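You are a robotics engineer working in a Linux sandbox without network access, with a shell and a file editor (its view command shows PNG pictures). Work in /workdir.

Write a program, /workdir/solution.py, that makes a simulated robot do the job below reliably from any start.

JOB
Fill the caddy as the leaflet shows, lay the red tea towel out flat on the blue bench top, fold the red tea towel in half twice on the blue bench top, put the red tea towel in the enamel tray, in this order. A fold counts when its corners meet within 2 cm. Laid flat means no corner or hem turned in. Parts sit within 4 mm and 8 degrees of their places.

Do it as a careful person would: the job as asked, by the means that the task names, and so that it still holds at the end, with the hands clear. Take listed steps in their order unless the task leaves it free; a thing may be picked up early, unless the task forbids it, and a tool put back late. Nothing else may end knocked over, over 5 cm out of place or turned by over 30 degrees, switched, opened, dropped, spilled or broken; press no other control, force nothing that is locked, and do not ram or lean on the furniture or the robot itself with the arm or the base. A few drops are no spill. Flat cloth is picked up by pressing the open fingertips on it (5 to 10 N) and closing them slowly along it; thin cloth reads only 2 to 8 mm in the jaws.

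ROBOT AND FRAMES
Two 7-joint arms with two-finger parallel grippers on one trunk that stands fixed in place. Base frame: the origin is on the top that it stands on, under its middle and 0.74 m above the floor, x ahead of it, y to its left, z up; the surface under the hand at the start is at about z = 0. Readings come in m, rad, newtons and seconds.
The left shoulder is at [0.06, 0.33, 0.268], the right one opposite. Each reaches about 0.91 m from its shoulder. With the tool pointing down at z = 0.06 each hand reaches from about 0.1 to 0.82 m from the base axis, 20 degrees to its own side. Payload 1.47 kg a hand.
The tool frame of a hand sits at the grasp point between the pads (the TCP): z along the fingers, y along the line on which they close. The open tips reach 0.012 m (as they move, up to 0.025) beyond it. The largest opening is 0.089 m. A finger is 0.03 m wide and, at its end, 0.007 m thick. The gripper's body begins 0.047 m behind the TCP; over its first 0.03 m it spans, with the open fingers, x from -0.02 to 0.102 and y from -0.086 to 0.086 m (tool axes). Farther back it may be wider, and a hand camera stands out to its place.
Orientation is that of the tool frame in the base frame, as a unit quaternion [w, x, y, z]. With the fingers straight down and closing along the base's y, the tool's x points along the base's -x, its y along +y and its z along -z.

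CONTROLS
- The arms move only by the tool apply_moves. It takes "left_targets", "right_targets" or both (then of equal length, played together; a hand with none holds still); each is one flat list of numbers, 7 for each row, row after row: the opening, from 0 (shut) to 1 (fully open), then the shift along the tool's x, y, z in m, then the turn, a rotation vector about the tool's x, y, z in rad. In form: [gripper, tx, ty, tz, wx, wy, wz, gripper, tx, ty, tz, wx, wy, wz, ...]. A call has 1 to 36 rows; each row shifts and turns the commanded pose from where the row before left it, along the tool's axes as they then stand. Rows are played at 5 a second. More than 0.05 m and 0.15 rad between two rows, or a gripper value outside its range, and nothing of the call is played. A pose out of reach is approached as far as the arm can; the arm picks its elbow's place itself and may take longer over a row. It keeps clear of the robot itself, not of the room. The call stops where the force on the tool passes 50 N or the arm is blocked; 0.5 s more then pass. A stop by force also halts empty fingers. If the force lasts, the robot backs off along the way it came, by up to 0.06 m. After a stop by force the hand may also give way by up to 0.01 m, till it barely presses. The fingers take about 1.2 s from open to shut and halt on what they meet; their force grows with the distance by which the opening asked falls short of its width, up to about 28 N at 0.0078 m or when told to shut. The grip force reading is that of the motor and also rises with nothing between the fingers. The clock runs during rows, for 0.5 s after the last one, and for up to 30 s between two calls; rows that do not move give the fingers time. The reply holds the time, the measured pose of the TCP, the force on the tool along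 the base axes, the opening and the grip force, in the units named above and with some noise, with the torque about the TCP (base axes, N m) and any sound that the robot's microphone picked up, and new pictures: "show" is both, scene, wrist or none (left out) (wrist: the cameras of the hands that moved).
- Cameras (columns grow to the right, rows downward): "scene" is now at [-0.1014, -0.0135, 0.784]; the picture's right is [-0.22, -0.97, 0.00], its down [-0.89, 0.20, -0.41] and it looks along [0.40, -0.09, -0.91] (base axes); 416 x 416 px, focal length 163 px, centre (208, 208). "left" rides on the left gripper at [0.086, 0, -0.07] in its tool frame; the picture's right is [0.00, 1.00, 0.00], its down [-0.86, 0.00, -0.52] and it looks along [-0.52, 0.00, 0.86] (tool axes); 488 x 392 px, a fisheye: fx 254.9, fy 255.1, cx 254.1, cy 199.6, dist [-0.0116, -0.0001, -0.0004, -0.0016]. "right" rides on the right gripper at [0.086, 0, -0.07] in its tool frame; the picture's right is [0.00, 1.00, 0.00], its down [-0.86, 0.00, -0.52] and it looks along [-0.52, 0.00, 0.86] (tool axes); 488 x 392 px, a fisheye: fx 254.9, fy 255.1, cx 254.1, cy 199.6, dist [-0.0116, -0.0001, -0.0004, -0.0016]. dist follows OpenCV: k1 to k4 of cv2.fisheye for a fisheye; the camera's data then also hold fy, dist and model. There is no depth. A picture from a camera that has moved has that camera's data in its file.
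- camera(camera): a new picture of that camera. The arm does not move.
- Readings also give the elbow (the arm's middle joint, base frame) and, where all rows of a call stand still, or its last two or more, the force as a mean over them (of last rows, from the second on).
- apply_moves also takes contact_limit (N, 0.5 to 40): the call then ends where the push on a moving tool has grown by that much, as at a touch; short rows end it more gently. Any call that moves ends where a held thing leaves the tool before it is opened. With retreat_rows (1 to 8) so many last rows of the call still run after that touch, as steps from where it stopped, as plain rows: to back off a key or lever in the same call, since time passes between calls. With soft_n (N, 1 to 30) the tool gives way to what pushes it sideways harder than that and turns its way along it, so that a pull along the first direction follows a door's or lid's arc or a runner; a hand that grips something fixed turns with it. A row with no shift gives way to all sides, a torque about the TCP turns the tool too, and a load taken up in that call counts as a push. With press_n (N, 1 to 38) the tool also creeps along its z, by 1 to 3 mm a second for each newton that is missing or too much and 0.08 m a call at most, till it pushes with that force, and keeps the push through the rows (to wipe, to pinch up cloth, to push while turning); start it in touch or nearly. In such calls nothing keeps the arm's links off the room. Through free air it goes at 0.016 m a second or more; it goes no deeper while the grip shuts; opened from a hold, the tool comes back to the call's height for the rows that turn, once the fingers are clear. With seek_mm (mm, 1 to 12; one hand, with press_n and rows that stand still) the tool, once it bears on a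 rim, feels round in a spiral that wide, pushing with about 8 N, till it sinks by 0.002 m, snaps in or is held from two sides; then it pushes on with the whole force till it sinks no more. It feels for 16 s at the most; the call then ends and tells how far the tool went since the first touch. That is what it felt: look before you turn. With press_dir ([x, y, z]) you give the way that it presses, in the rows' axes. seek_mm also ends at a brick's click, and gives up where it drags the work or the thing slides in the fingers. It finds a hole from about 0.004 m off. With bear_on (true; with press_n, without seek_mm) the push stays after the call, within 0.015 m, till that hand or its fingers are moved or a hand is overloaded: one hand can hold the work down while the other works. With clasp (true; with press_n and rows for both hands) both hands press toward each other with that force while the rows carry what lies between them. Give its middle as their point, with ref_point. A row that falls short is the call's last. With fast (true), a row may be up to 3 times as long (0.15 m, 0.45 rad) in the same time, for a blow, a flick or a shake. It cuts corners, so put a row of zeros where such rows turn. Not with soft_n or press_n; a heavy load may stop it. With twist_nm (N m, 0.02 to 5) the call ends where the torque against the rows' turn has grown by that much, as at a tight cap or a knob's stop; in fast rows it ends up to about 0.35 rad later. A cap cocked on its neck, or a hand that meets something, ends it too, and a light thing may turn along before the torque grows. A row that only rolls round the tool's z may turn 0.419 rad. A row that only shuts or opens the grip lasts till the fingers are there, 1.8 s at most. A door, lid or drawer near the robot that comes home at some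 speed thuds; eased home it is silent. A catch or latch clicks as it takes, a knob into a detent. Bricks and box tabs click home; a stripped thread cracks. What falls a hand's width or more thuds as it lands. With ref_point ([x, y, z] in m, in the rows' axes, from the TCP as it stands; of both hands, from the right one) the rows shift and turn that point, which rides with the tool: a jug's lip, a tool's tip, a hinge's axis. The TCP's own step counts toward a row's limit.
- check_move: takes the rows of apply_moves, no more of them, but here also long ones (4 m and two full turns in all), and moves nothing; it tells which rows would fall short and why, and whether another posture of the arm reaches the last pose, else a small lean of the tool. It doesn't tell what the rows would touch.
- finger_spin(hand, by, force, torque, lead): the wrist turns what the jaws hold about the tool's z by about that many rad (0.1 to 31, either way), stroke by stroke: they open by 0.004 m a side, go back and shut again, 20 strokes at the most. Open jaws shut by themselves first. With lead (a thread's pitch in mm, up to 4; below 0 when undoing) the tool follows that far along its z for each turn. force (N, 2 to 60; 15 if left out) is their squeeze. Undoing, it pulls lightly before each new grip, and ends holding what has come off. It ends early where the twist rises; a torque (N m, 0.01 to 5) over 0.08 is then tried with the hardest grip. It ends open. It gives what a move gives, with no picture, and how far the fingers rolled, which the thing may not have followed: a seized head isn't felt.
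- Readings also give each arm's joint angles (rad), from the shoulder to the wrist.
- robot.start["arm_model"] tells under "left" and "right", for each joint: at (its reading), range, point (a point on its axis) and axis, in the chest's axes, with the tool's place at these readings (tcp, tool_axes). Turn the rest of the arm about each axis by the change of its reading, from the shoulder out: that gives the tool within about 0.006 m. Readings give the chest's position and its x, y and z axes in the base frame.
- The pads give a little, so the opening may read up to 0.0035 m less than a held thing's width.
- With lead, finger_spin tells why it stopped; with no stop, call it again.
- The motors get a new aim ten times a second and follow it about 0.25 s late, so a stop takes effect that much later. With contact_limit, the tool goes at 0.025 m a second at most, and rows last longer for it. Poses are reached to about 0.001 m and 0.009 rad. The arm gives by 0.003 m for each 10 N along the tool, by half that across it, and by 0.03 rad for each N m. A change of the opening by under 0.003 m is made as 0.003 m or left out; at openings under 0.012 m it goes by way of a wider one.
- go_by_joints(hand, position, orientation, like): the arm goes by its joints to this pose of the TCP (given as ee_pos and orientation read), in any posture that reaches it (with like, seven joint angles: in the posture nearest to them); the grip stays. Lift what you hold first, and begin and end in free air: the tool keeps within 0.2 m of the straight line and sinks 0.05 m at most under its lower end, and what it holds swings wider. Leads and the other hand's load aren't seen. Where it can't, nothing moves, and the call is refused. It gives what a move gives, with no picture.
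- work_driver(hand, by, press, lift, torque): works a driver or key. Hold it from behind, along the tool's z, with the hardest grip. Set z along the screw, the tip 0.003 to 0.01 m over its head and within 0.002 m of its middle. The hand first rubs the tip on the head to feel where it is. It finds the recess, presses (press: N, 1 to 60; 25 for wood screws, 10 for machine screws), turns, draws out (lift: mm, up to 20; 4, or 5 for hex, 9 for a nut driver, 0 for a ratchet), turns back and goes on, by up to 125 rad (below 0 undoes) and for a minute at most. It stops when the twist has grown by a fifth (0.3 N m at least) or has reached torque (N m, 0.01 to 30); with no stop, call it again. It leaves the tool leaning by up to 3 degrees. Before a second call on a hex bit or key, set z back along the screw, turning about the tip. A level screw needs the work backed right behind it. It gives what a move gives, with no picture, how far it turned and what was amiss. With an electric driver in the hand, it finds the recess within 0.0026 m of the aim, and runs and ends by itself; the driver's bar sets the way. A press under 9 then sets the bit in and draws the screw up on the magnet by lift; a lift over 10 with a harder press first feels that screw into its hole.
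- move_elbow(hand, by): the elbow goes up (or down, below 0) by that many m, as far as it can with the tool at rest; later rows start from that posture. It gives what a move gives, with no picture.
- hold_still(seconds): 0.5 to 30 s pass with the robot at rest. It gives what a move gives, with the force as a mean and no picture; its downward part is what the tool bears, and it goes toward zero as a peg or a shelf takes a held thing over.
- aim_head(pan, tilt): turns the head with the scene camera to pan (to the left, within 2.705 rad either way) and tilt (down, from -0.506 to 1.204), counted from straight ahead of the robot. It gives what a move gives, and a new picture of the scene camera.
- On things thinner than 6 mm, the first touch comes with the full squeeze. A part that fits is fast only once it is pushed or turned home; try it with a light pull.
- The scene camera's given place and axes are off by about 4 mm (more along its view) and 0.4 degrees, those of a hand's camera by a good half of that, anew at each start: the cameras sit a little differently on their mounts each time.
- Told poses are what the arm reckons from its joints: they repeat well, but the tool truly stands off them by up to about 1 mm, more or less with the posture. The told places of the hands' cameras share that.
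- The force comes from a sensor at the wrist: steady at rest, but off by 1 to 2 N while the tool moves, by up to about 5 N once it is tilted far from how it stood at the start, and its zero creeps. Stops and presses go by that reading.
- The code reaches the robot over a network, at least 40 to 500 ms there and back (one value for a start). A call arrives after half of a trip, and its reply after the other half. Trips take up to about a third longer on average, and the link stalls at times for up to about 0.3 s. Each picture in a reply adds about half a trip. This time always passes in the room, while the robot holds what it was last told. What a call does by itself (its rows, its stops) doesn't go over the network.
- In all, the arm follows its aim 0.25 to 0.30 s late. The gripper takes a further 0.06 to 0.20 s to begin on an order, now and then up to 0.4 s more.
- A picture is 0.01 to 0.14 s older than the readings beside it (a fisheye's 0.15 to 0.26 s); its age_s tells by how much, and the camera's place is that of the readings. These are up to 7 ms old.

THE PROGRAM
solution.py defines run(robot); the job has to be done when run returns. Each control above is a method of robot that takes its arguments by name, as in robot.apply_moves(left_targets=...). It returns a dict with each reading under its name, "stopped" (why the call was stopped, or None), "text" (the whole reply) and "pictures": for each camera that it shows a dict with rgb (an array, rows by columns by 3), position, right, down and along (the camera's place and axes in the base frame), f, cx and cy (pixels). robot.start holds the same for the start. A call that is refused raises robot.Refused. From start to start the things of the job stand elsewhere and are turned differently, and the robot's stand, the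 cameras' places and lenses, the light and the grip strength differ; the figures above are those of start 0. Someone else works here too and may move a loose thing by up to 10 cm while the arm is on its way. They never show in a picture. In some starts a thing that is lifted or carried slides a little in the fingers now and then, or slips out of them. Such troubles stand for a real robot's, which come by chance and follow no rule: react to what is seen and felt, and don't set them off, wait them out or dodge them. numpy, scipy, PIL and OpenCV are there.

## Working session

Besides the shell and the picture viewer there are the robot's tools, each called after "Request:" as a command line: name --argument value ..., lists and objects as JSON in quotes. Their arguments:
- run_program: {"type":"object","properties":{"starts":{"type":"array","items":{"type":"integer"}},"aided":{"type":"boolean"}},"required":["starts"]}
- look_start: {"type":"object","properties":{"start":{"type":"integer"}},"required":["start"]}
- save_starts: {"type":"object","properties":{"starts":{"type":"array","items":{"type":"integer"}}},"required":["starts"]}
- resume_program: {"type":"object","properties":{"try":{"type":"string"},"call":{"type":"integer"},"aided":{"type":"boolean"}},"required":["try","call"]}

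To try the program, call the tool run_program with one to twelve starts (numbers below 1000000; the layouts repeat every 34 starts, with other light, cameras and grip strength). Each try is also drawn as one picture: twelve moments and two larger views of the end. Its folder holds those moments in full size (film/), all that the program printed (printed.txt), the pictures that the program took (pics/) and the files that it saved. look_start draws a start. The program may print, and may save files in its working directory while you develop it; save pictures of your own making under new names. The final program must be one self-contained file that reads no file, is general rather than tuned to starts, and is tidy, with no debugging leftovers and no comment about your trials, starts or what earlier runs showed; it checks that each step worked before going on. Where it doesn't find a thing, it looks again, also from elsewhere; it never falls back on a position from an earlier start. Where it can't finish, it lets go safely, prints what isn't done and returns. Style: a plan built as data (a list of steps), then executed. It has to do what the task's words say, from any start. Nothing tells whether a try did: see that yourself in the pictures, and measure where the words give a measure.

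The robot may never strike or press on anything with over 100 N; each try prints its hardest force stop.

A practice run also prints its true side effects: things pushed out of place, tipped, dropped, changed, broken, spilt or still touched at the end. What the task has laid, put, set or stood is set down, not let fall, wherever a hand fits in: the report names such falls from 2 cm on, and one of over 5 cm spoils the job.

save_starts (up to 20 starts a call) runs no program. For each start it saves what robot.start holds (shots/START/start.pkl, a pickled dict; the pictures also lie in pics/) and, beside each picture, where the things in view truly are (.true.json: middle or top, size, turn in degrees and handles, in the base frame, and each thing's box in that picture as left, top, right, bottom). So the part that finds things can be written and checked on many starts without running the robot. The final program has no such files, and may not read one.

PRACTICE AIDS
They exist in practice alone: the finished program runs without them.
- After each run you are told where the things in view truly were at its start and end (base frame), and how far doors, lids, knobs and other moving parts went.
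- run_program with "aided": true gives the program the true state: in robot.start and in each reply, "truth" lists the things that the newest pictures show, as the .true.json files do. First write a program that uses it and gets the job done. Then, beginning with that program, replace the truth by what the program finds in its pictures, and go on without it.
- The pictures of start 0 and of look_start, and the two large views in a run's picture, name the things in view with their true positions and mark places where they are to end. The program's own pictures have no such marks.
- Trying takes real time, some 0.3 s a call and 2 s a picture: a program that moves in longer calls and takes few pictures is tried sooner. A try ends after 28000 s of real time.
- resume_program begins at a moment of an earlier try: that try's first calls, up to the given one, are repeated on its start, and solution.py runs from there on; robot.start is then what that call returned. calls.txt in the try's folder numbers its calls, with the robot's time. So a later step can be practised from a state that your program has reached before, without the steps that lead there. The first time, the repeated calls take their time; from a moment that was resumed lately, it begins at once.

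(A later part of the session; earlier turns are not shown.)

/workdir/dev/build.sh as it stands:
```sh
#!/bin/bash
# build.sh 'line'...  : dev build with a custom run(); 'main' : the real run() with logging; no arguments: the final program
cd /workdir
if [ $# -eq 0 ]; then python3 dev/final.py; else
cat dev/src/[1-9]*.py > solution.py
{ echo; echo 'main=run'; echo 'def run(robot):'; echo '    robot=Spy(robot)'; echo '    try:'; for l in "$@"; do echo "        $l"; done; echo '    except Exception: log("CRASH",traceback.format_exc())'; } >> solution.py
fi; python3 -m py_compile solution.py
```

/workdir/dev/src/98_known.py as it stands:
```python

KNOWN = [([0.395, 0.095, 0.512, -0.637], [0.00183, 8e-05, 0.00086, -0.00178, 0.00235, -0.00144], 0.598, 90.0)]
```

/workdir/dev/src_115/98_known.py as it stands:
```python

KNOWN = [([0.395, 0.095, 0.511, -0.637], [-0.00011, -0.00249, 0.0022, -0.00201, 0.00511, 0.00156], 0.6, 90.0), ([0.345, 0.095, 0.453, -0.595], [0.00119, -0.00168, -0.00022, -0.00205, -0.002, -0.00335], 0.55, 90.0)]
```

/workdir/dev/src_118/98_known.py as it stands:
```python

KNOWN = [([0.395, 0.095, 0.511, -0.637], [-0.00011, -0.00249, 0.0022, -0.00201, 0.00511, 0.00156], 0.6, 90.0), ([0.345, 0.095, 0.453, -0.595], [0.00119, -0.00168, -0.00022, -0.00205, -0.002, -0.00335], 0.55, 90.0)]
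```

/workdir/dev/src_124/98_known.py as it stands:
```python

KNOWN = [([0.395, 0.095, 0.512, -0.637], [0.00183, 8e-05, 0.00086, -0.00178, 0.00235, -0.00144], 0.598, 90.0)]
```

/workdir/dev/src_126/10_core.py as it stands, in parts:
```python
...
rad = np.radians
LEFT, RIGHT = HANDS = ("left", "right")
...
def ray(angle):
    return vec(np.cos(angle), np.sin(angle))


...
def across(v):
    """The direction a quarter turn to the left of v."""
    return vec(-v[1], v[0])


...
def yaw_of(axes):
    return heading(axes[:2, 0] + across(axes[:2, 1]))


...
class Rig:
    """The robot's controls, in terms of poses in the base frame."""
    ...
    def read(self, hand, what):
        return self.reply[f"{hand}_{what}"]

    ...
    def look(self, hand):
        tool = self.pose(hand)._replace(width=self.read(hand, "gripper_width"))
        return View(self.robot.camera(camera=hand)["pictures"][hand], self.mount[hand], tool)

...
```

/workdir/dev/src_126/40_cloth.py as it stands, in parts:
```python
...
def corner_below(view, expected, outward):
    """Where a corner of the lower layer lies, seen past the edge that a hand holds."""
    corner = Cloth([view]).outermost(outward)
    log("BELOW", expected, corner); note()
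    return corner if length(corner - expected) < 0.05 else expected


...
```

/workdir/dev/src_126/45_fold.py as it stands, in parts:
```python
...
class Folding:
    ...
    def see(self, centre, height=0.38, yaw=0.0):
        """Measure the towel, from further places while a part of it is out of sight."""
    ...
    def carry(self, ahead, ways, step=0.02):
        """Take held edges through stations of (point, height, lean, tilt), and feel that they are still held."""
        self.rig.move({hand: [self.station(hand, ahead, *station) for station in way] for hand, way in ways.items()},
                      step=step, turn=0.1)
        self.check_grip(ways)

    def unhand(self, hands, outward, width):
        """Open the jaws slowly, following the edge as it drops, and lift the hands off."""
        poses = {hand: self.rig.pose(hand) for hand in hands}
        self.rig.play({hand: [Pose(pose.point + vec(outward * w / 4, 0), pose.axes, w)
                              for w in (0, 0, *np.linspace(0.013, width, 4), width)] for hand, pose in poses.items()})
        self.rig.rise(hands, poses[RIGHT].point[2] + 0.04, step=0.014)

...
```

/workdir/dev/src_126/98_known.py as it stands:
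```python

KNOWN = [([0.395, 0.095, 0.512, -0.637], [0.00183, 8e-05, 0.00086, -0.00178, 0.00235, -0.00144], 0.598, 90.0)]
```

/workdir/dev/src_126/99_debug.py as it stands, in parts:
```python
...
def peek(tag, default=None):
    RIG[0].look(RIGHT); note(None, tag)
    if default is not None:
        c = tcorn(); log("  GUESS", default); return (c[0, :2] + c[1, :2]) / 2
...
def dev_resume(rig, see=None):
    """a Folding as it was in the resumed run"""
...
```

View /tmp/o.png

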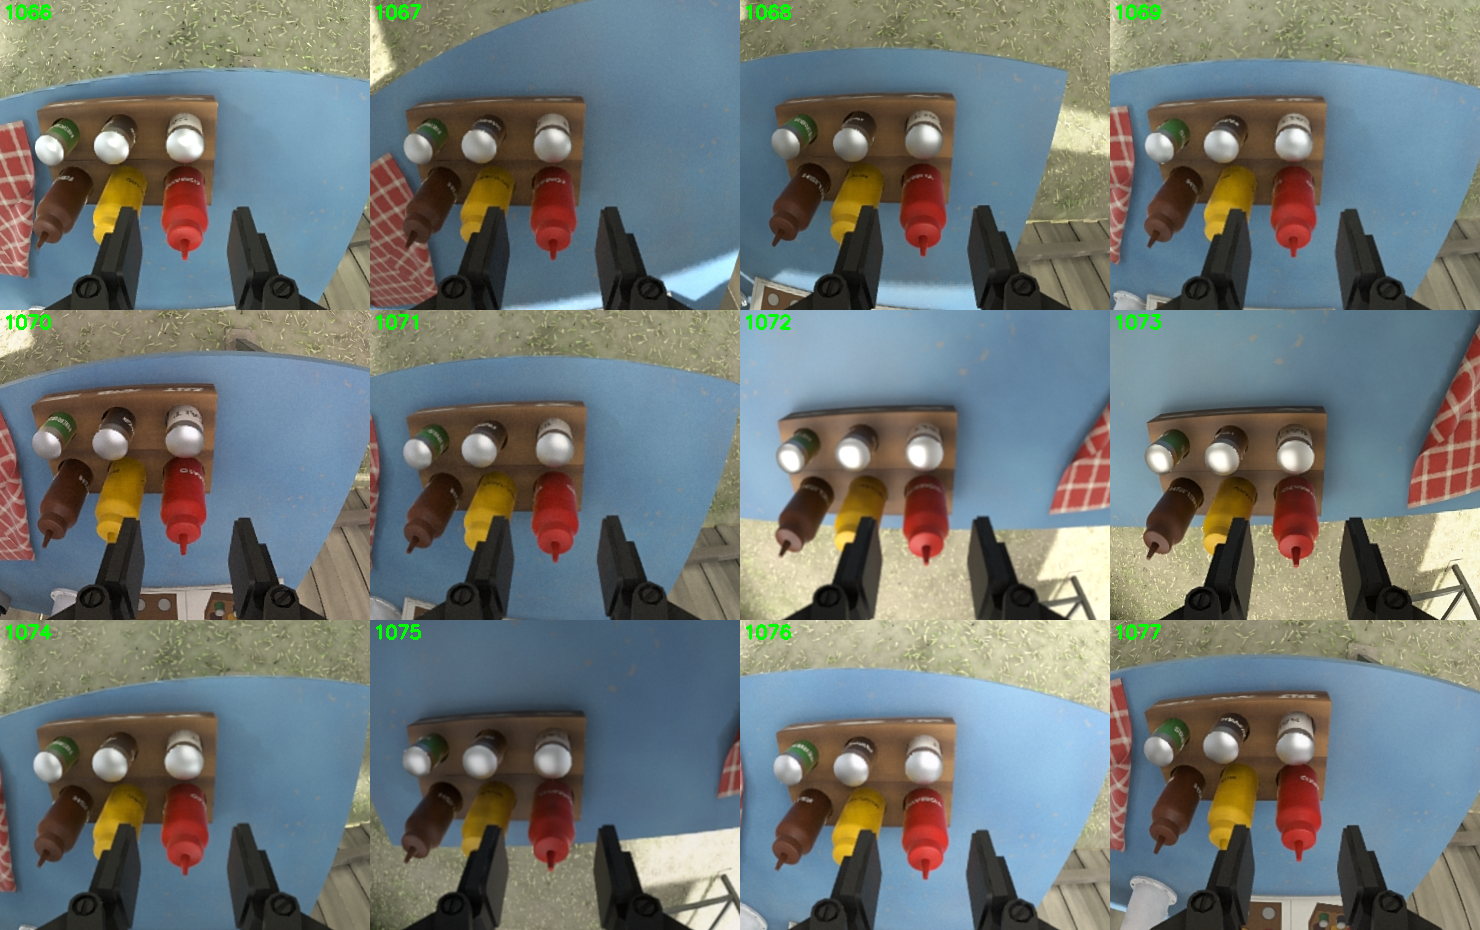

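```bash
cd /workdir; cat > dev/f2s.py <<'E'
import sys,re,glob,ast,numpy as np
np.set_printoptions(linewidth=220,suppress=True,precision=1)
rows=[];names=[];ENDS=[];F2=[];TS=[]
for run in sys.argv[1:]:
  for d in sorted(glob.glob('/workdir/runs/%s_start*'%run)):
    try: L=open(d+'/log.txt').read()
    except: continue
    def al(tag,sub=''): return [np.array(ast.literal_eval(m),float) for m in re.findall(r'TOWEL %s %s (\[\[.*?\]\]) open'%(tag,sub),L)]
    f1=al('fold the towel in half'); f2=al('fold the towel in half again'); e=al('put the towel in the tray'); tu=al("turn the folded towel to the bench's edge"); ts=al("turn the towel's hems to the bench's edge")
    if not(f1 and len(f2)==2 and e): continue
    B=[[np.array([float(x) for x in p.split()])*1000 for p in m] for m in re.findall(r'BELOW \[(.*?)\] \[(.*?)\]',L)]
    ang=float(re.findall(r'OUT \S+ far \S+ (\S+)',L[:L.index('STEP fold the towel in half again')])[-1])
    p,b,c,t=f2[0],f2[1],e[-1],tu[-1]
    low=lambda q:(q[0]+q[1])[:2]/2; up=lambda q:(q[2]+q[3])[:2]/2
    S=L[L.index('STEP fold the towel in half again'):]
    g=float(re.findall(r'GRIP \[(\S+)\]',S)[0])*1000
    names.append(d[14:].replace('_start',':')+' L%d'%(int(d.split('start')[1])%34))
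    rows.append((*low(t),ang,g,*(low(p)-low(t)),*(B[-1][1]-low(p)),*(up(p)-low(p)),up(p)[0]*0+p[2:,2].mean(),*(low(b)-low(p)),*(up(b)-B[-1][1]),*(up(b)-low(b)),*(low(ts[-1])-up(ts[-1])),*(low(c)-up(c))))
    ENDS.append(c-c.mean(0)); F2.append(b-b.mean(0)); TS.append(ts[-1]-ts[-1].mean(0))
A=np.array(rows)
print('              low(2)     ang   g   pulled(2)  seenerr(2)  up-low@look(2) z  moved(2)  up-aim(2) gapf2(2) gapturn(2) gapend(2)')
for i in np.argsort(A[:,11]+A[:,12]): print('%-13s'%names[i],' '.join('%5.0f'%v if k!=3 else '%5.1f'%v for k,v in enumerate(A[i])))
print('mean         ',' '.join('%5.1f'%v for v in A.mean(0)));print('sd           ',' '.join('%5.1f'%v for v in A.std(0)))
for k in (11,12,15,16,19,20): print('corr %2d      '%k,' '.join('%5.2f'%v for v in np.corrcoef(A.T)[k]))
for n,E in (('f2',F2),('turn',TS),('end',ENDS)): print(n,np.mean(E,0).ravel(),np.std(E,0).ravel())
import pickle; pickle.dump((A,np.array(ENDS),np.array(F2)),open('/tmp/f2s.pkl','wb'))
E
python3 dev/f2s.py 104 112 114 116 117 124 125
```

```text
              low(2)     ang   g   pulled(2)  seenerr(2)  up-low@look(2) z  moved(2)  up-aim(2) gapf2(2) gapturn(2) gapend(2)
112:401 L27     162  -248     0   2.9   150   -12     0    -8   122    32   126   -13   -12    -4    -6    10    -2     5    -6    11    -4
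112:403 L29     162  -254     0   2.3   149    -8     2     4   109    44   117   -14   -10    -8    -9     8     6    -1     2     8     2
125:17 L17      166  -250     0   2.6   147   -10     0    -4   108    40   118   -13   -10   -10    -9     4    -3     4    -4     6    -6
104:1040 L20    160  -255     0   2.5   151    -8     2     1   108    45   118   -12    -8   -10     2     5    11     4     9     6     9
112:310 L4      160  -252     0   2.3   153   -10     2     0   114    36   119   -10   -10    -5   -11     7    -1     6    -2     8    -4
117:464 L22     158  -253     0   2.9   154    -9     2     2   118    35   127   -10   -10    -7    -9     4     3     3     2     4     0
124:30 L30      164  -251    -0   2.7   149   -12     2     4   116    42   118   -11    -8   -10    -6     4     6     4     4     5     4
117:467 L25     158  -248    -1   2.5   154   -16     2     4   116    40   124   -10   -10   -10    -8     3     6     2     4     5     4
117:469 L27     158  -248    -1   2.8   153   -14     2    -0   124    38   130   -10   -10    -9    -8     3     2     0    -0     4    -1
124:212 L8      166  -218    -0   2.9   147   -10     4     2   112    42   120   -10    -9    -7    -8     6     2     5     0     6     0
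112:406 L32     160  -248    -2   2.6   152   -20     2     5   121    42   130   -11    -8   -12    -8     2     4     1     2     4     2
116:460 L18     164  -250    -1   2.9   148   -10     0    -2   108    37   118   -11    -8    -8   -10     2    -4     0    -4     2    -6
112:404 L30     158  -241    -0   2.4   154   -18     4    -4   110    44   119   -12    -6   -10   -10     6    -8     3   -10     8   -10
112:400 L26     166  -258     0   2.7   147    -8     5     1   115    40   122   -10    -8    -6    -8     8     2     7     0    10    -2
104:318 L12     162  -253     0   2.3   148   -12     0     0   112    44   122   -11    -7   -12    -0    -1     7    -1     6     1     4
114:438 L30     162  -248    -1   2.8   151   -12     2     4   112    36   118   -10    -8   -11   -10     1     2     0     1     2     0
124:214 L10     164  -260    -2   2.7   149   -14     2     2   132    36   134   -11    -6   -10     0     4     8     1     6     2     7
117:466 L24     162  -254     0   2.9   150    -9    -1     2   111    39   122   -10    -7    -9   -12     0    -3    -0    -4     0    -4
114:419 L11     165  -221     0   2.4   147   -10     2     5   128    38   132   -10    -7   -10    -5     2     7     1     6     2     6
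125:212 L8      162  -214    -0   2.9   150   -14     4     0   119    41   125   -10    -8    -6   -10     8    -2     8    -2     9    -4
125:404 L30     164  -246    -0   2.4   148   -13     1    -2   110    40   120   -12    -4   -17    -8    -4    -5    -4    -6    -2    -8
124:2003 L31    162  -214    -1   2.9   152   -14     6    -8   112    36   120   -11    -6    -4    -8    13   -10     4   -12    12   -15
104:1025 L5     164  -216     0   2.5   148   -12     0     3   120    42   124   -10    -7   -12    -0    -2    10    -2     8     1     9
104:314 L8      166  -219     0   2.3   148   -12    -1     3   124    44   134   -10    -6   -14     4    -4    12    -3    12    -3    10
114:444 L2      160  -250    -1   2.8   153   -14     2     2   121    36   126   -10    -6   -10    -8     1     0     0    -0     1     0
104:1026 L6     162  -215     0   2.7   150   -12     3     3   112    44   122    -7    -8    -6    -0     4    11     2    10     6     9
114:446 L4      163  -250     0   2.4   150   -15     2     4   126    45   134    -8    -7   -10    -3     0     8     0     6     2     6
125:478 L2      164  -250    -0   2.4   149   -12     4     3   118    36   123    -8    -8    -8    -9     4     2     2     0     4    -1
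124:207 L3      158  -251     0   2.4   153   -12     0     0   114    42   121    -9    -6   -10    -8    -1    -1    -1    -2    -1    -2
117:474 L32     156  -248    -1   2.4   154   -12     1     3   113    40   122   -10    -6   -12    -6    -1     2    -2     2     0     0
124:2007 L1     160  -216    -2   2.9   154   -10     2     4   114    30   121    -8    -7    -6   -12     4     0     4    -0     6    -2
116:456 L14     160  -252    -0   2.7   151   -10     2     3   118    35   120    -8    -8    -7    -8     2     2     2     1     2     0
116:452 L10     159  -251    -1   3.0   155   -16     2    -4   126    38   133   -10    -5    -9    -4     3    -2     2    -2     4    -3
114:445 L3      158  -255     0   2.9   153   -12     2     2   117    41   123   -10    -6   -12    -6    -1     2    -1     2    -1     0
116:453 L11     166  -217     0   2.7   144    -8     5     2   128    36   132   -10    -5   -16    -4    -1     2    -1     1    -1     1
117:473 L31     165  -219     0   2.4   148   -10    -0     7   114    40   124    -8    -7    -8    -6    -0     8    -0     6     1     4
104:329 L23     115  -218     0   2.8   203   -12     2     4   116    42   128    -6    -9    -7    -0     1    12     0    11     2    10
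116:457 L15     164  -252     0   2.5   148    -9     4     2   119    38   123    -8    -6   -10   -10     4    -1     2    -2     4    -2
124:14 L14      163  -254     0   2.9   154   -16     2     2   124    44   133    -8    -6    -8    -3     2     5     1     4     4     3
114:450 L8      164  -215    -1   2.4   148   -11    -1     2   117    36   124    -9    -5   -10    -6    -2     0    -2     0     1    -1
124:2002 L30    158  -254    -0   3.0   156   -14     2     5   116    39   121    -8    -6    -4   -12     6    -1     4    -2     5    -2
116:462 L20     164  -259    -0   2.9   149   -10     2    -2   123    36   129    -8    -6    -6    -4     4    -1     2    -2     4    -2
117:470 L28     158  -250    -1   2.7   155   -17     2     2   118    38   124    -7    -6    -6    -8     3    -1     1    -2     4    -4
104:1035 L15    164  -250    -0  10.9   145    -6    -2     4   123    33   130    -8    -5   -14    -2    -7     7    -6     6    -8     6
125:401 L27     164  -250     0   2.9   147   -16    -0     4   125    46   132    -8    -5   -13    -6    -6     3    -5     2    -7     0
116:458 L16     164  -214    -0   2.4   150   -12     1     2   110    42   120    -8    -4    -7    -7     2     0     0    -2     4    -2
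117:472 L30     157  -248    -1   2.9   140   -11     0     0   145    30   125   -10    -2    -5    -4     5    -2     4    -3     8    -4
117:468 L26     166  -254     0   2.4   146   -10     2    -2   120    34   132   -10    -2   -18    -5    -8    -5    -7    -6    -5    -6
124:1065 L11    166  -218     0   2.9   147   -11     2     4   114    36   120    -6    -2    -5   -10     4    -4     3    -4     4    -5
112:402 L28     164  -250    -0   2.8   154   -14     5    -1   118    38   127    -4    -2    -6    -6     3    -6     3    -7     6    -8
117:475 L33     112  -208    -1   2.9   210   -19     4     2    98    52   112    -4    -2    -2    -8     6    -4     6    -6     7    -7
114:442 L0      164  -251    -0   3.2   148   -13     2     6   124    46   130    -2    -3    -6    -6    -2     4    -1     2    -2     0
116:459 L17     160  -253    -0   2.7   154   -16     4     0   128    44   132    -4    -0    -6    -3     0    -2     0    -2     0    -2
125:479 L3      160  -250     0   2.7   160   -16     2    -1   121    46   132    -2    -2    -9    -3    -6    -2    -6    -3    -5    -4
112:408 L0      164  -251     0   2.9   153   -16     6    -2   123    49   133    -2    -1    -4    -6     4    -6     1    -6     2    -8
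112:407 L33     116  -214    -0   2.9   234   -17     0     2    93    46   134    -1    -1    -3    -4    -2    -1    -2    -2     2    -2
112:405 L31     164  -216    -0   2.9   155   -12     2     4   110    41   120    -1    -0    -4   -10     0    -5    -0    -6     2    -6
117:471 L29     163  -252     0   2.9   154   -13     4    -1   127    38   132    -1    -0    -6    -4    -2    -4    -3    -5     0    -6
104:1041 L21    162  -258     0   2.9   154   -16     2     1   124    50   132    -1     0    -6     6    -3     7    -4     6     0     6
116:455 L13     158  -253    -0   2.7   162   -20     4    -2   120    48   134    -1     0    -6    -2    -2    -4    -2    -5     3    -6
114:447 L5      162  -214     0   2.7   153   -13     1    -1   110    42   123    -1     0    -4    -7    -2    -8    -2    -8    -2   -10
125:1062 L8     160  -214    -0   2.7   159   -17     2     4   114    43   124     0    -0    -4   -12    -2    -6    -4    -8     6    -8
114:443 L1      160  -216    -0   2.9   159   -12    -0     4   112    36   123     0    -0    -6    -9    -7    -4    -6    -5    -8    -6
116:463 L21     162  -252     0   2.7   161   -10     1     2   107    36   125    -0     0    -4   -11    -2    -8    -2    -9     2   -10
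125:476 L0      163  -251    -0   3.0   156   -18     2    -0   125    46   130    -0     0    -6    -2    -3    -2    -4    -4    -2    -4
125:480 L4      162  -258     0   2.7   154    -9     3     4   112    40   124    -0     0    -6   -10    -2    -6    -3    -6    -2    -8
116:461 L19     163  -254     0   2.9   156    -4    -2     6   120    30   128     0     0    -6    -7    -8    -0    -6    -1    -8    -0
117:465 L23     115  -218     0  10.4   200   -12     2     4   125    48   137     0     0   -10    -2    -8     2    -8     2    -6    -1
104:313 L7      116  -250    -0  11.2   194   -10    -1     1   112    38   128     0     0    -7     1    -8     2    -7     2    -4     0
112:409 L1      160  -214    -1   2.7   159   -20     3    -1   122    50   131     0     0    -6    -2    -2    -3    -3    -4     0    -6
112:410 L2      165  -253    -0   2.9   170   -18     2     2   107    44   133     0     0    -5    -6    -2    -3    -2    -3    -0    -3
114:448 L6      164  -215    -1   2.9   172   -17     1     4   106    44   130     0     0    -5    -4    -4    -0    -4    -2    -1    -4
124:10 L10      164  -254     0   3.5   147   -14     0     2   122    44   122     0     0    -2    -4    -2    -1    -2    -2    -4    -4
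116:454 L12     162  -254     0   2.7   153   -20     4    -0   124    60   130     0     0    -6     0    -1    -0    -1    -2     2    -2
125:449 L7      111  -252    -0   2.7   212   -16     2     3   104    40   120     0     0    -5   -10    -3    -7    -3    -8    -4    -8
125:2003 L31    158  -214    -0   2.9   160   -12     4     0   108    38   118     0     0    -4   -10     0   -10    -0   -11     2   -12
125:477 L1      157  -210    -0   2.7   176   -22    -2     4   108    53   134     0     0    -6     0    -7     4    -7     4    -6     2
mean          158.3 -240.0  -0.4   3.0 156.8 -13.0   1.9   1.6 116.8  40.8 125.7  -6.4  -4.5  -7.7  -5.9   0.6   0.2  -0.2  -0.8   1.8  -1.6
sd             13.1  17.3   0.6   1.6  16.6   3.5   1.7   2.9   8.0   5.4   5.6   4.5   3.5   3.3   3.8   4.4   5.2   3.5   5.1   4.4   5.3
corr 11       -0.30  0.17  0.07  0.23  0.47 -0.36 -0.02  0.20 -0.11  0.38  0.35  1.00  0.88  0.57  0.17 -0.59 -0.36 -0.56 -0.30 -0.50 -0.31
corr 12       -0.21  0.14 -0.00  0.21  0.35 -0.36 -0.02  0.07 -0.04  0.32  0.34  0.88  1.00  0.35  0.19 -0.64 -0.50 -0.62 -0.43 -0.55 -0.45
corr 15        0.18 -0.05 -0.11 -0.38 -0.25  0.11  0.55 -0.35 -0.03 -0.20 -0.47 -0.59 -0.64  0.25 -0.36  1.00 -0.03  0.94 -0.11  0.94 -0.08
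corr 16        0.01 -0.02  0.09  0.09 -0.10  0.17 -0.26  0.45  0.26  0.12  0.20 -0.36 -0.50 -0.39  0.56 -0.03  1.00  0.03  0.99 -0.05  0.98
corr 19        0.11  0.04 -0.15 -0.35 -0.17  0.00  0.54 -0.36 -0.07 -0.12 -0.42 -0.50 -0.55  0.29 -0.30  0.94 -0.05  0.89 -0.13  1.00 -0.10
corr 20        0.02 -0.05  0.11  0.10 -0.10  0.17 -0.27  0.48  0.29  0.11  0.25 -0.31 -0.45 -0.39  0.57 -0.08  0.98 -0.01  0.98 -0.10  1.00
f2 [-0.7  0.6 -0.8  0.1 -0.8 -2.4  2.6 -0.8  2.4 -2.   1.1  0.8] [1.8 3.4 0.8 3.1 3.9 0.6 2.8 3.2 0.8 2.1 2.9 0.7]
turn [ 1.  -1.1 -0.9 -1.2  0.2 -5.2 -1.8  1.5  4.7  2.1 -0.7  1.5] [1.7 3.3 1.5 2.2 4.1 2.2 2.3 3.1 1.9 1.8 2.8 1.5]
end [ 1.8 -1.5 -0.8 -0.  -0.2 -2.2 -2.6  1.5  2.3  0.8  0.1  0.7] [1.8 3.3 0.6 3.3 4.2 0.4 2.9 3.1 0.5 2.2 2.9 0.5]
```

```bash
cd /workdir; for s in src_088 src_092 src_104 src_115; do echo == $s; sed -n '/def fold_across/,/check_size(FOLDED_TW\|into the tray/p' dev/$s/45_fold.py | grep -v '^$' | tail -22; done; cat dev/src/97_exp.py
```

```text
== src_088
    def fold_across(self):
        """Scoop up the end that hangs over the edge, as one turns a page, and carry it over to the other end."""
        box, corners = self.cloth.box, self.cloth.corners
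        ahead, left = ray(box.angle), across(ray(box.angle))
        def arc(corner, *stations):
            self.carry(ahead, {RIGHT: [(corner + out * ahead + (0.052 + aside) * left, z, lean) for out, aside, z, lean in stations]})
        self.check_size(FOLDED_ONCE, "the first fold has not held")
        self.scoop({RIGHT: corners[FAR_RIGHT] + 0.052 * left + 0.002 * ahead}, ahead, 0.025)
        pull = 0.718 - corners[FAR_RIGHT, 0]
        arc(corners[FAR_RIGHT], (-0.015, 0, 0.023, 30), (0.022, 0, 0.04, 15), (pull, 0, 0.075, 0))
        near = corners[NEAR_RIGHT] + (pull + 0.045) * ahead - 0.015 * left
        arc(near, (0.31, 0, 0.13, 0), (0.22, 0.025, 0.15, 0), (0.145, 0.035, 0.11, -10))
        near = corner_below(self.rig.look(RIGHT), near, -ahead - left)
        arc(near, (0.075, 0.035, 0.052, -20), (0.04, 0.014, 0.025, -20), (0.025, 0, 0.016, -20), (0.02, 0, 0.016, -20))
        self.unhand([RIGHT], -ahead, 0.05)
        self.see(near + 0.115 * ahead + 0.08 * left, 0.28, rad(90))
        self.check_size(FOLDED_TWICE, "the towel is not folded twice")
== src_092
    def fold_across(self):
        """Scoop up the end that hangs over the edge, as one turns a page, and carry it over to the other end."""
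        box, corners = self.cloth.box, self.cloth.corners
        ahead, left = ray(box.angle), across(ray(box.angle))
        def arc(corner, *stations):
            self.carry(ahead, {RIGHT: [(corner + out * ahead + (0.052 + aside) * left, z, lean) for out, aside, z, lean in stations]})
        self.check_size(FOLDED_ONCE, "the first fold has not held")
        far = corners[FAR_RIGHT] + (0.451 - (corners[FAR_RIGHT] - self.cloth.end(-1)) @ ahead) * ahead
        self.scoop({RIGHT: far + 0.052 * left}, ahead, 0.024)
        pull = 0.718 - far[0]
        arc(far, (-0.015, 0, 0.023, 30), (0.022, 0, 0.04, 15), (pull, 0, 0.075, 0))
        near = corners[NEAR_RIGHT] + (pull + 0.045) * ahead - 0.015 * left
        arc(near, (0.31, 0, 0.13, 0), (0.22, 0.025, 0.15, 0), (0.145, 0.035, 0.11, -10))
        near = corner_below(self.rig.look(RIGHT), near, -ahead - left)
        arc(near, (0.078, 0.035, 0.052, -20), (0.045, 0.013, 0.025, -20), (0.031, -0.001, 0.016, -20), (0.026, -0.001, 0.016, -20))
        self.unhand([RIGHT], -ahead, 0.05)
        self.see(near + 0.115 * ahead + 0.08 * left, 0.28, rad(90))
        self.check_size(FOLDED_TWICE, "the towel is not folded twice")
== src_104
    def fold_across(self):
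        """Scoop up the end that hangs over the edge, draw the strip out and carry that end over to the other one.
        The hand leans well forward as it rises, or the corner that it does not hold would stay turned back.
        """
        box, corners = self.cloth.box, self.cloth.corners
        ahead, left = ray(box.angle), across(ray(box.angle))
        def arc(corner, *stations):
            self.carry(ahead, {RIGHT: [(corner + out * ahead + (0.052 + aside) * left, z, lean) for out, aside, z, lean in stations]})
        self.check_size(FOLDED_ONCE, "the first fold has not held")
        far = self.cloth.hem(self.cloth.end(-1) + 0.4 * ahead, -left, 0.05) + 0.051 * ahead
        self.scoop({RIGHT: far + 0.052 * left}, ahead, 0.024)
        pull = 0.718 - far[0]
        arc(far, (-0.015, 0, 0.023, 20), (0.022, 0, 0.035, -10), (pull, 0, 0.06, -55))
        near = corners[NEAR_RIGHT] + (pull + 0.045) * ahead - 0.015 * left
        arc(near, (0.31, 0, 0.13, -55), (0.22, 0.025, 0.15, -45), (0.145, 0.035, 0.11, -32))
        near = corner_below(self.rig.look(RIGHT), near, -ahead - left)
        arc(near, (0.075, 0.035, 0.052, -25), (0.042, 0.013, 0.025, -20), (0.028, -0.001, 0.016, -20), (0.023, -0.001, 0.016, -20))
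        self.unhand([RIGHT], -ahead, 0.05)
        self.see(near + 0.115 * ahead + 0.08 * left, 0.28, rad(90))
        self.check_size(FOLDED_TWICE, "the towel is not folded twice")
== src_115
    def fold_across(self):
        """Scoop up the end that hangs over the edge, draw the strip out and carry that end over to the other one.
        The hand leans well forward as it rises, or the corner that it does not hold would stay turned back.
        """
        box, corners = self.cloth.box, self.cloth.corners
        ahead, left = ray(box.angle), across(ray(box.angle))
        def arc(corner, *stations):
            self.carry(ahead, {RIGHT: [(corner + out * ahead + (0.052 + aside) * left, z, lean) for out, aside, z, lean in stations]})
        self.check_size(FOLDED_ONCE, "the first fold has not held")
        far = self.cloth.hem(self.cloth.end(-1) + 0.4 * ahead, -left, 0.05) + 0.051 * ahead
        self.scoop({RIGHT: far + 0.052 * left}, ahead, 0.024)
        pull = 0.718 - far[0]
        arc(far, (-0.015, 0, 0.023, 20), (0.022, 0, 0.035, -10), (pull, 0, 0.06, -55))
        near = corners[NEAR_RIGHT] + (pull + 0.045) * ahead - 0.015 * left
        arc(near, (0.31, 0, 0.13, -55), (0.22, 0.025, 0.15, -45), (0.145, 0.035, 0.11, -32))
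        near = corner_below(self.rig.look(RIGHT), near, -ahead - left)
        arc(near, (0.075, 0.03, 0.052, -25), (0.04, 0.007, 0.025, -20), (0.027, -0.007, 0.016, -20), (0.022, -0.007, 0.016, -20))
        self.unhand([RIGHT], -ahead, 0.05)
        self.see(near + 0.115 * ahead + 0.08 * left, 0.28, rad(90))
        self.check_size(FOLDED_TWICE, "the towel is not folded twice")
def hemexp(robot, force=3.0, start=0.065, spots=(-0.125, 0.125)):
    rig = Rig(robot); w = dev_resume(rig); TAG[0] = 'hem'
    goal = Box(vec(0.414, -0.256), 0.0, TOWEL_SIZE)
    w.see(goal.centre)
    for x in spots:
        box = w.cloth.box
        way = [box.at((x, box.size[1] / 2 - start)), goal.at((x, 0.225))]
        pin = box.at((x, -0.14))
        paths = w.come_down(w.fingertips({LEFT: [(p, 0.0) for p in way], RIGHT: [(pin, 0.0)]}))
        rig.shift([RIGHT], 0, rest=4, press_n=8, bear_on=True)
        w.draw({LEFT: paths[LEFT]}, force=force, step=0.008)
        rig.rise([RIGHT], 0.08)
        w.see(goal.centre)
def hemexp2(robot, pinforce=4.0, force=8, start=0.03, spots=(-0.125, 0.125), stroke=0.07):
    rig = Rig(robot); w = dev_resume(rig); TAG[0] = 'hem'
    goal = Box(vec(0.414, -0.256), 0.0, TOWEL_SIZE)
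    w.see(goal.centre)
    for x in spots:
        box = w.cloth.box
        pin = w.cloth.hem(box.at((x, 0)), vec(0, 1), 0.03) - (0, start)
        way = [pin - (0, 0.3), pin - (0, 0.3 + stroke)]
        paths = w.come_down(w.fingertips({RIGHT: [(p, 0.0) for p in way], LEFT: [(pin, 0.0)]}))
        rig.shift([LEFT], 0, rest=4, press_n=pinforce, bear_on=True)
        w.draw({RIGHT: paths[RIGHT]}, force=force, step=0.008)
        rig.look(LEFT); note(None, 'drawn')
        rig.rise([LEFT], 0.08)
        w.see(goal.centre)
def hemexp3(robot, lean=35, spots=(-0.135, -0.03, 0.12), z0=0.003, way=None):
    rig = Rig(robot); w = dev_resume(rig); TAG[0] = 'hem'
    goal = Box(vec(0.414, -0.256), 0.0, TOWEL_SIZE)
    w.see(goal.centre); out = vec(0, 1)
    for x in spots:
        box = w.cloth.box
        hem = w.cloth.hem(box.at((x, 0)), out, 0.03)
        axes = down(0, rad(lean), -out)
        stations = way or [(-0.06, 0.012), (-0.06, z0), (-0.024, z0), (-0.012, 0.018), (0.0, 0.03), (0.02, 0.036)]
        path = [by_finger(vec(hem + o * out, z), axes, 0.088, -out) for o, z in stations]
        paths = w.come_down({LEFT: path, **w.fingertips({RIGHT: [(hem - 0.37 * out, 0.0)]})})
        rig.shift([RIGHT], 0, rest=4, press_n=8, bear_on=True)
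        rig.move({LEFT: path[1:3]}, step=0.004); rig.look(LEFT); note(None, 'pushed')
        rig.move({LEFT: path[3:]}, step=0.004); rig.look(LEFT); note(None, 'lifted')
        rig.rise(HANDS, 0.1)
        w.see(goal.centre)
def hemexp4(robot):
    rig = Rig(robot); w = dev_resume(rig); TAG[0] = 'hem'
    w.see(vec(0.414, -0.256)); w.turn_out_hem(RIGHT); w.see(vec(0.414, -0.256)); w.turn_out_hem(LEFT); w.lay_flat()
```

```bash
cd /workdir; awk '/STEP fold the towel in half again/{f=1} /STEP turn the towel.s hems/{f=0} f' runs/125_start17/log.txt | cut -c1-220; grep -n "" runs/125_start17/calls.txt | sed -n '222,236p' | cut -c1-150; cat dev/known.py; grep -h "STEP fold the towel in half again" runs/125_start*/log.txt
```

```text
STEP fold the towel in half again call 230
  #231 go_by r [0.5815, -0.1982, 0.1303] F [0.3, -0.1, 0.0] w 0.0838 0.1 t 438.0 elb [ 0.2  -0.3   0.53]
  #232 apply r [0.581, -0.1974, -0.0007] F [0.5, -0.4, -0.1] w 0.088 0.0 t 440.5 elb [ 0.33 -0.28  0.39]
  #233 apply r [0.5657, -0.1983, 0.0417] F [0.5, -0.4, 0.1] w 0.088 0.0 t 444.8 elb [ 0.31 -0.29  0.42]
  #234 apply r [0.6046, -0.1982, 0.0321] F [0.2, -0.2, 0.4] w 0.0026 27.8 t 447.5 elb [ 0.32 -0.28  0.4 ]
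GRIP [0.0026]
  #235 apply r [0.6966, -0.1976, 0.0748] F [0.2, 0.9, -0.6] w 0.0026 27.8 t 451.4 elb [ 0.25 -0.17  0.44]
GRIP [0.0026]
  #236 apply r [0.44, -0.1793, 0.1312] F [0.6, 1.1, -0.5] w 0.0026 27.9 t 455.5 elb [-0.01 -0.23  0.54]
GRIP [0.0026]
  #237 pic 45 right
BELOW [ 0.309 -0.267] [ 0.313 -0.264]
TOWEL fold the towel in half again  [[315, -264, 4], [311, -256, 1], [424, -225, 118], [417, -216, 117]] open 0.3 top 0.132 gaps 01 9 32 11 | 03 159 12 165 02 162 13 162
  #238 apply r [0.3302, -0.2189, 0.0418] F [0.9, 0.3, 0.3] w 0.0029 27.8 t 458.9 elb [-0.   -0.25  0.55]
GRIP [0.0029]
  #239 apply r [0.3183, -0.2196, 0.0415] F [0.4, 0.2, -0.3] w 0.0499 0.1 t 460.8 elb [-0.02 -0.24  0.54]
  #240 apply r [0.3179, -0.219, 0.082] F [0.4, 0.1, -0.2] w 0.0499 0.0 t 462.3 elb [-0.06 -0.22  0.52]
  #241 apply r [0.4284, -0.1836, 0.1999] F [0.2, -0.1, 0.0] w 0.0499 0.0 t 464.2 elb [ 0.01 -0.21  0.54]
  #242 go_by r [0.428, -0.1975, 0.2102] F [0.3, 0.0, -0.2] w 0.0499 0.0 t 467.5 elb [ 0.04 -0.34  0.56]
  #243 pic 46 right
TOWEL fold the towel in half again  [[302, -275, 4], [298, -265, 1], [308, -275, 6], [299, -271, 5]] open 0.27 top 0.025 gaps 01 11 32 9 | 03 5 12 15 02 6 13 7
  SEEN True [ 0.4056 -0.1912] 1.5 [0.2418 0.169 ] [[518, -106], [282, -130], [305, -276], [527, -267]]
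222:222 413.8 s apply_moves
223:223 421.7 s apply_moves
224:224 424.9 s apply_moves
225:225 426.1 s apply_moves
226:226 427.6 s apply_moves
227:227 430.8 s go_by_joints
228:228 432.9 s apply_moves
229:229 435.6 s go_by_joints
230:230 436.0 s camera
231:231 438.0 s go_by_joints
232:232 440.5 s apply_moves
233:233 444.8 s apply_moves
234:234 447.5 s apply_moves
235:235 451.4 s apply_moves
236:236 455.5 s apply_moves
# known.py RUN_startN ... : writes dev/src/98_known.py with what those runs had measured before the towel steps
import sys,pickle,re,numpy as np
out=[]
for r in sys.argv[1:]:
    S=pickle.load(open(f'/workdir/runs/{r}/shots.pkl','rb')); s=[s for s in S if s['cam']=='right' and s['mount'] is not None][-1]
    L=open(f'/workdir/runs/{r}/log.txt').read()
    edge=float(re.search(r'EDGE ([\d.]+)',L).group(1))
    out.append((list(s['truth']['enamel tray']['centre'][:2])+list(s['truth']['sauce caddy']['centre'][:2]), np.round(s['mount'],5).tolist(), edge, s['truth']['enamel tray']['yaw']))
open('/workdir/dev/src/98_known.py','w').write('\nKNOWN = '+repr(out)+'\n')
print(out)
STEP fold the towel in half again call 225
STEP fold the towel in half again call 230
STEP fold the towel in half again call 225
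STEP fold the towel in half again call 204
STEP fold the towel in half again call 224
STEP fold the towel in half again call 234
STEP fold the towel in half again call 229
STEP fold the towel in half again call 226
STEP fold the towel in half again call 232
STEP fold the towel in half again call 226
STEP fold the towel in half again call 227
STEP fold the towel in half again call 217
```

```bash
cd /workdir; python3 dev/known.py 125_start17 125_start404 125_start477 125_start2003 >/dev/null; cat > dev/src/97_exp.py <<'E'


def landexp(robot, stations, spy=True):
    """from the second fold's look on"""
    rig = Rig(robot); w = dev_resume(rig); TAG[0] = 'land'
    pose = rig.pose(RIGHT); a = yaw_of(pose.axes) - rad(90); ahead, left = ray(a), across(ray(a))
    guess = (pose.point + 0.026 * pose.axes[:, 2])[:2] - 0.145 * ahead - 0.087 * left
    near = corner_below(rig.look(RIGHT), guess, -ahead - left)
    for out, aside, z, lean in stations:
        w.carry(ahead, {RIGHT: [(near + out * ahead + (0.052 + aside) * left, z, lean)]})
        if spy: peek(str((out, aside, z)))
    w.unhand([RIGHT], -ahead, 0.05)
    w.see(near + 0.115 * ahead + 0.08 * left, 0.28, rad(90))
E
dev/build.sh 'landexp(robot, [(0.075, 0.03, 0.052, -25), (0.057, 0.018, 0.038, -22), (0.04, 0.007, 0.025, -20), (0.027, -0.007, 0.016, -20), (0.022, -0.007, 0.016, -20)])'
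```

```text
(no output)
```

Request:
resume_program --try "runs/125_start17" --call 236 --aided true

```text
start 17: the program ran to its end; ended at 472 s after 16 calls; force stops 0; side effects: none; picture: runs/127_start17/film.png
truly, at the start (base frame, m): sauce caddy middle [0.491, -0.7, 0.017], turned 91.0 degrees; tomato sauce bottle middle [0.237, -0.473, 0.065], turned 1.0 degrees; mustard bottle middle [0.316, -0.602, 0.065], turned -119.0 degrees; relish bottle middle [0.221, -0.671, 0.065], turned 163.0 degrees; salt pot middle [0.287, -0.844, 0.035], turned 158.0 degrees; pepper pot middle [0.347, -0.791, 0.035], turned -107.0 degrees; herb pot middle [0.311, -0.69, 0.035], turned 20.0 degrees; red tea towel middle [0.389, -0.313, 0.003], its own corners [[0.463, -0.278, 0.002], [0.221, -0.096, 0.004], [0.375, -0.337, 0.002], [0.552, -0.53, 0.004]], 72% lying open; blue bench top top [0.24, -0.3, 0.0], turned 90.0 degrees; towel tray top [0.395, 0.045, 0.004], turned 90.0 degrees; enamel tray middle [0.395, 0.045, 0.015], turned 90.0 degrees; leaflet middle [0.033, -0.635, 0.133], turned 82.0 degrees
truly, at the end (base frame, m): sauce caddy middle [0.494, -0.698, 0.017], turned 91.0 degrees; tomato sauce bottle middle [0.465, -0.763, 0.073], turned 2.0 degrees; mustard bottle middle [0.463, -0.7, 0.073], turned -117.0 degrees; relish bottle middle [0.463, -0.636, 0.073], turned 164.0 degrees; pepper pot middle [0.525, -0.697, 0.043], turned -78.0 degrees; herb pot middle [0.526, -0.634, 0.043], turned 21.0 degrees; red tea towel middle [0.408, -0.193, 0.004], its own corners [[0.3, -0.273, 0.004], [0.297, -0.264, 0.001], [0.307, -0.275, 0.006], [0.297, -0.27, 0.005]], 27% lying open; blue bench top top [0.24, -0.3, 0.0], turned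 90.0 degrees; towel tray top [0.395, 0.045, 0.004], turned 90.0 degrees; enamel tray middle [0.395, 0.045, 0.015], turned 90.0 degrees
```

```bash
cd /workdir; cut -c1-200 runs/127_start17/log.txt; python3 - <<'E'
import glob,cv2,numpy as np
F=sorted(glob.glob('runs/127_start17/pics/*right.png'))[-7:]
ims=[cv2.imread(f)[20:330,60:430] for f in F]; ims.append(ims[0]*0)
cv2.imwrite('/tmp/o.png',np.vstack([np.hstack(ims[:4]),np.hstack(ims[4:])]))
E
```

```text
RESUME [ 0.395  0.045  0.494 -0.698] 0.599 0.0
TOWEL   [[315, -264, 4], [311, -256, 1], [424, -225, 118], [417, -217, 117]] open 0.3 top 0.131 gaps 01 9 32 10 | 03 159 12 165 02 162 13 161
  #1 pic 0 right
BELOW [ 0.3083 -0.2655] [ 0.313 -0.263]
TOWEL land  [[315, -264, 4], [311, -256, 1], [424, -225, 118], [417, -216, 117]] open 0.3 top 0.132 gaps 01 9 32 11 | 03 159 12 165 02 162 13 162
  #2 apply r [0.3787, -0.1814, 0.0759] F [0.6, 0.3, -0.3] w 0.0026 27.7 t 457.6 elb [-0.   -0.24  0.54]
GRIP [0.0026]
  #3 pic 1 right
TOWEL land (0.075, 0.03, 0.052) [[315, -264, 4], [311, -256, 1], [369, -233, 69], [363, -228, 71]] open 0.29 top 0.076 gaps 01 9 32 8 | 03 89 12 92 02 90 13 91
  #4 apply r [0.3615, -0.193, 0.0629] F [0.5, 0.2, -0.3] w 0.0026 28.3 t 459.0 elb [-0.   -0.25  0.55]
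GRIP [0.0026]
  #5 pic 2 right
TOWEL land (0.057, 0.018, 0.038) [[315, -264, 4], [311, -256, 1], [357, -247, 58], [350, -242, 61]] open 0.27 top 0.063 gaps 01 9 32 9 | 03 70 12 73 02 70 13 72
  #6 apply r [0.3459, -0.2044, 0.0496] F [0.6, 0.2, -0.3] w 0.0026 28.0 t 460.3 elb [ 0.   -0.25  0.55]
GRIP [0.0026]
  #7 pic 3 right
TOWEL land (0.04, 0.007, 0.025) [[314, -265, 4], [311, -256, 1], [341, -258, 45], [336, -253, 48]] open 0.26 top 0.05 gaps 01 9 32 7 | 03 50 12 53 02 49 13 53
  #8 apply r [0.3352, -0.218, 0.041] F [0.6, 0.5, 0.6] w 0.0029 27.9 t 461.4 elb [ 0.01 -0.25  0.55]
GRIP [0.0029]
  #9 pic 4 right
TOWEL land (0.027, -0.007, 0.016) [[309, -271, 3], [306, -262, 1], [334, -272, 37], [327, -267, 40]] open 0.27 top 0.042 gaps 01 9 32 9 | 03 41 12 46 02 42 13 44
  #10 apply r [0.3297, -0.2186, 0.0421] F [0.9, 0.3, 0.4] w 0.0029 27.2 t 462.6 elb [-0.   -0.25  0.55]
GRIP [0.0029]
  #11 pic 5 right
TOWEL land (0.022, -0.007, 0.016) [[302, -273, 3], [299, -264, 1], [325, -272, 38], [320, -268, 41]] open 0.26 top 0.043 gaps 01 9 32 7 | 03 42 12 45 02 41 13 45
  #12 apply r [0.3173, -0.2186, 0.0416] F [0.5, 0.2, -0.2] w 0.0499 0.1 t 464.7 elb [-0.02 -0.24  0.54]
  #13 apply r [0.3169, -0.2185, 0.0818] F [0.0, 0.1, -0.5] w 0.0499 0.1 t 466.1 elb [-0.06 -0.21  0.51]
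  #14 apply r [0.4293, -0.1843, 0.2007] F [0.3, 0.1, -0.3] w 0.0499 0.1 t 468.1 elb [ 0.01 -0.21  0.53]
  #15 go_by r [0.4287, -0.1971, 0.21] F [0.2, -0.1, -0.2] w 0.0499 0.0 t 471.2 elb [ 0.04 -0.34  0.57]
  #16 pic 6 right
TOWEL land  [[300, -273, 4], [297, -264, 1], [307, -275, 6], [297, -270, 5]] open 0.27 top 0.025 gaps 01 9 32 11 | 03 4 12 15 02 7 13 7
  SEEN True [ 0.4042 -0.1912] 1.0 [0.2423 0.1691] [[518, -107], [281, -128], [305, -276], [524, -269]]
```

View /tmp/o.png

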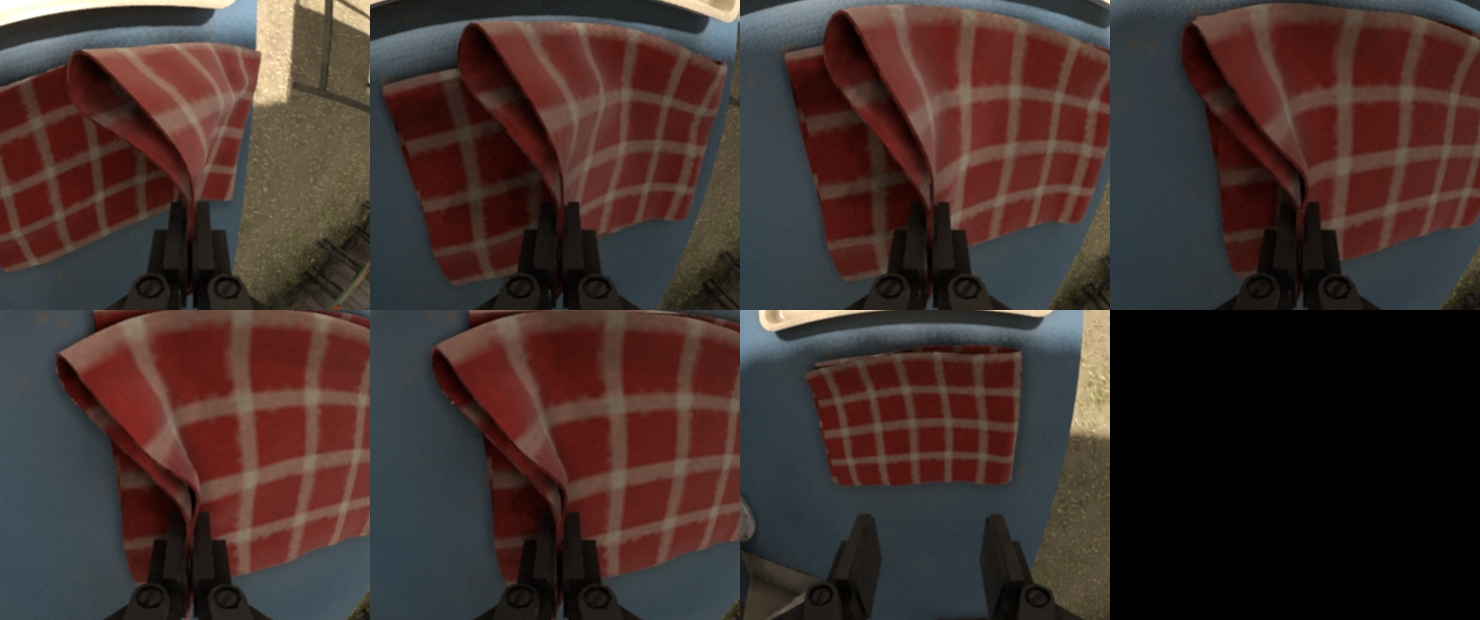

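```bash
cd /workdir; dev/build.sh 'landexp(robot, [(0.075, 0.03, 0.055, -25), (0.04, 0.01, 0.034, -20), (0.023, -0.003, 0.028, -20), (0.023, -0.003, 0.016, -20)])'
```

```text
(no output)
```

Request:
resume_program --try "runs/125_start17" --call 236 --aided true

```text
start 17: the program ran to its end; ended at 471 s after 14 calls; force stops 0; side effects: none; picture: runs/128_start17/film.png
truly, at the start (base frame, m): sauce caddy middle [0.491, -0.7, 0.017], turned 91.0 degrees; tomato sauce bottle middle [0.237, -0.473, 0.065], turned 1.0 degrees; mustard bottle middle [0.316, -0.602, 0.065], turned -119.0 degrees; relish bottle middle [0.221, -0.671, 0.065], turned 163.0 degrees; salt pot middle [0.287, -0.844, 0.035], turned 158.0 degrees; pepper pot middle [0.347, -0.791, 0.035], turned -107.0 degrees; herb pot middle [0.311, -0.69, 0.035], turned 20.0 degrees; red tea towel middle [0.389, -0.313, 0.003], its own corners [[0.463, -0.278, 0.002], [0.221, -0.096, 0.004], [0.375, -0.337, 0.002], [0.552, -0.53, 0.004]], 72% lying open; blue bench top top [0.24, -0.3, 0.0], turned 90.0 degrees; towel tray top [0.395, 0.045, 0.004], turned 90.0 degrees; enamel tray middle [0.395, 0.045, 0.015], turned 90.0 degrees; leaflet middle [0.033, -0.635, 0.133], turned 82.0 degrees
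truly, at the end (base frame, m): sauce caddy middle [0.494, -0.698, 0.017], turned 91.0 degrees; tomato sauce bottle middle [0.465, -0.763, 0.073], turned 2.0 degrees; mustard bottle middle [0.463, -0.7, 0.073], turned -117.0 degrees; relish bottle middle [0.463, -0.636, 0.073], turned 164.0 degrees; pepper pot middle [0.525, -0.697, 0.043], turned -78.0 degrees; herb pot middle [0.526, -0.634, 0.043], turned 21.0 degrees; red tea towel middle [0.413, -0.188, 0.004], its own corners [[0.315, -0.265, 0.001], [0.312, -0.256, 0.001], [0.306, -0.273, 0.004], [0.297, -0.269, 0.001]], 27% lying open; blue bench top top [0.24, -0.3, 0.0], turned 90.0 degrees; towel tray top [0.395, 0.045, 0.004], turned 90.0 degrees; enamel tray middle [0.395, 0.045, 0.015], turned 90.0 degrees
```

```bash
cd /workdir; grep "TOWEL\|SEEN" runs/128_start17/log.txt | cut -c1-200; python3 - <<'E'
import glob,cv2,numpy as np
F=sorted(glob.glob('runs/128_start17/pics/*right.png'))[-4:]
ims=[cv2.imread(f)[20:330,60:430] for f in F]
cv2.imwrite('/tmp/o.png',np.hstack(ims[:4]))
E
```

```text
TOWEL   [[315, -264, 4], [311, -256, 1], [424, -225, 118], [417, -217, 117]] open 0.3 top 0.131 gaps 01 9 32 10 | 03 159 12 165 02 162 13 161
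TOWEL land  [[315, -264, 4], [311, -256, 1], [424, -225, 118], [417, -216, 117]] open 0.3 top 0.132 gaps 01 9 32 11 | 03 159 12 165 02 162 13 162
TOWEL land (0.075, 0.03, 0.055) [[315, -264, 4], [311, -256, 1], [369, -234, 72], [363, -229, 74]] open 0.29 top 0.079 gaps 01 9 32 8 | 03 91 12 94 02 91 13 93
TOWEL land (0.04, 0.01, 0.034) [[315, -264, 4], [311, -256, 1], [343, -257, 55], [336, -252, 58]] open 0.26 top 0.06 gaps 01 9 32 9 | 03 59 12 62 02 58 13 62
TOWEL land (0.023, -0.003, 0.028) [[314, -265, 4], [311, -256, 1], [329, -269, 50], [321, -264, 53]] open 0.25 top 0.054 gaps 01 9 32 9 | 03 49 12 53 02 48 13 53
TOWEL land (0.023, -0.003, 0.016) [[315, -265, 7], [311, -256, 1], [319, -263, 38], [314, -259, 41]] open 0.25 top 0.044 gaps 01 11 32 7 | 03 34 12 38 02 31 13 40
TOWEL land  [[315, -265, 1], [312, -256, 1], [306, -273, 4], [297, -269, 1]] open 0.27 top 0.023 gaps 01 9 32 10 | 03 18 12 18 02 12 13 19
  SEEN True [ 0.407  -0.1877] 1.5 [0.2487 0.1729] [[524, -101], [281, -122], [305, -273], [533, -266]]
```

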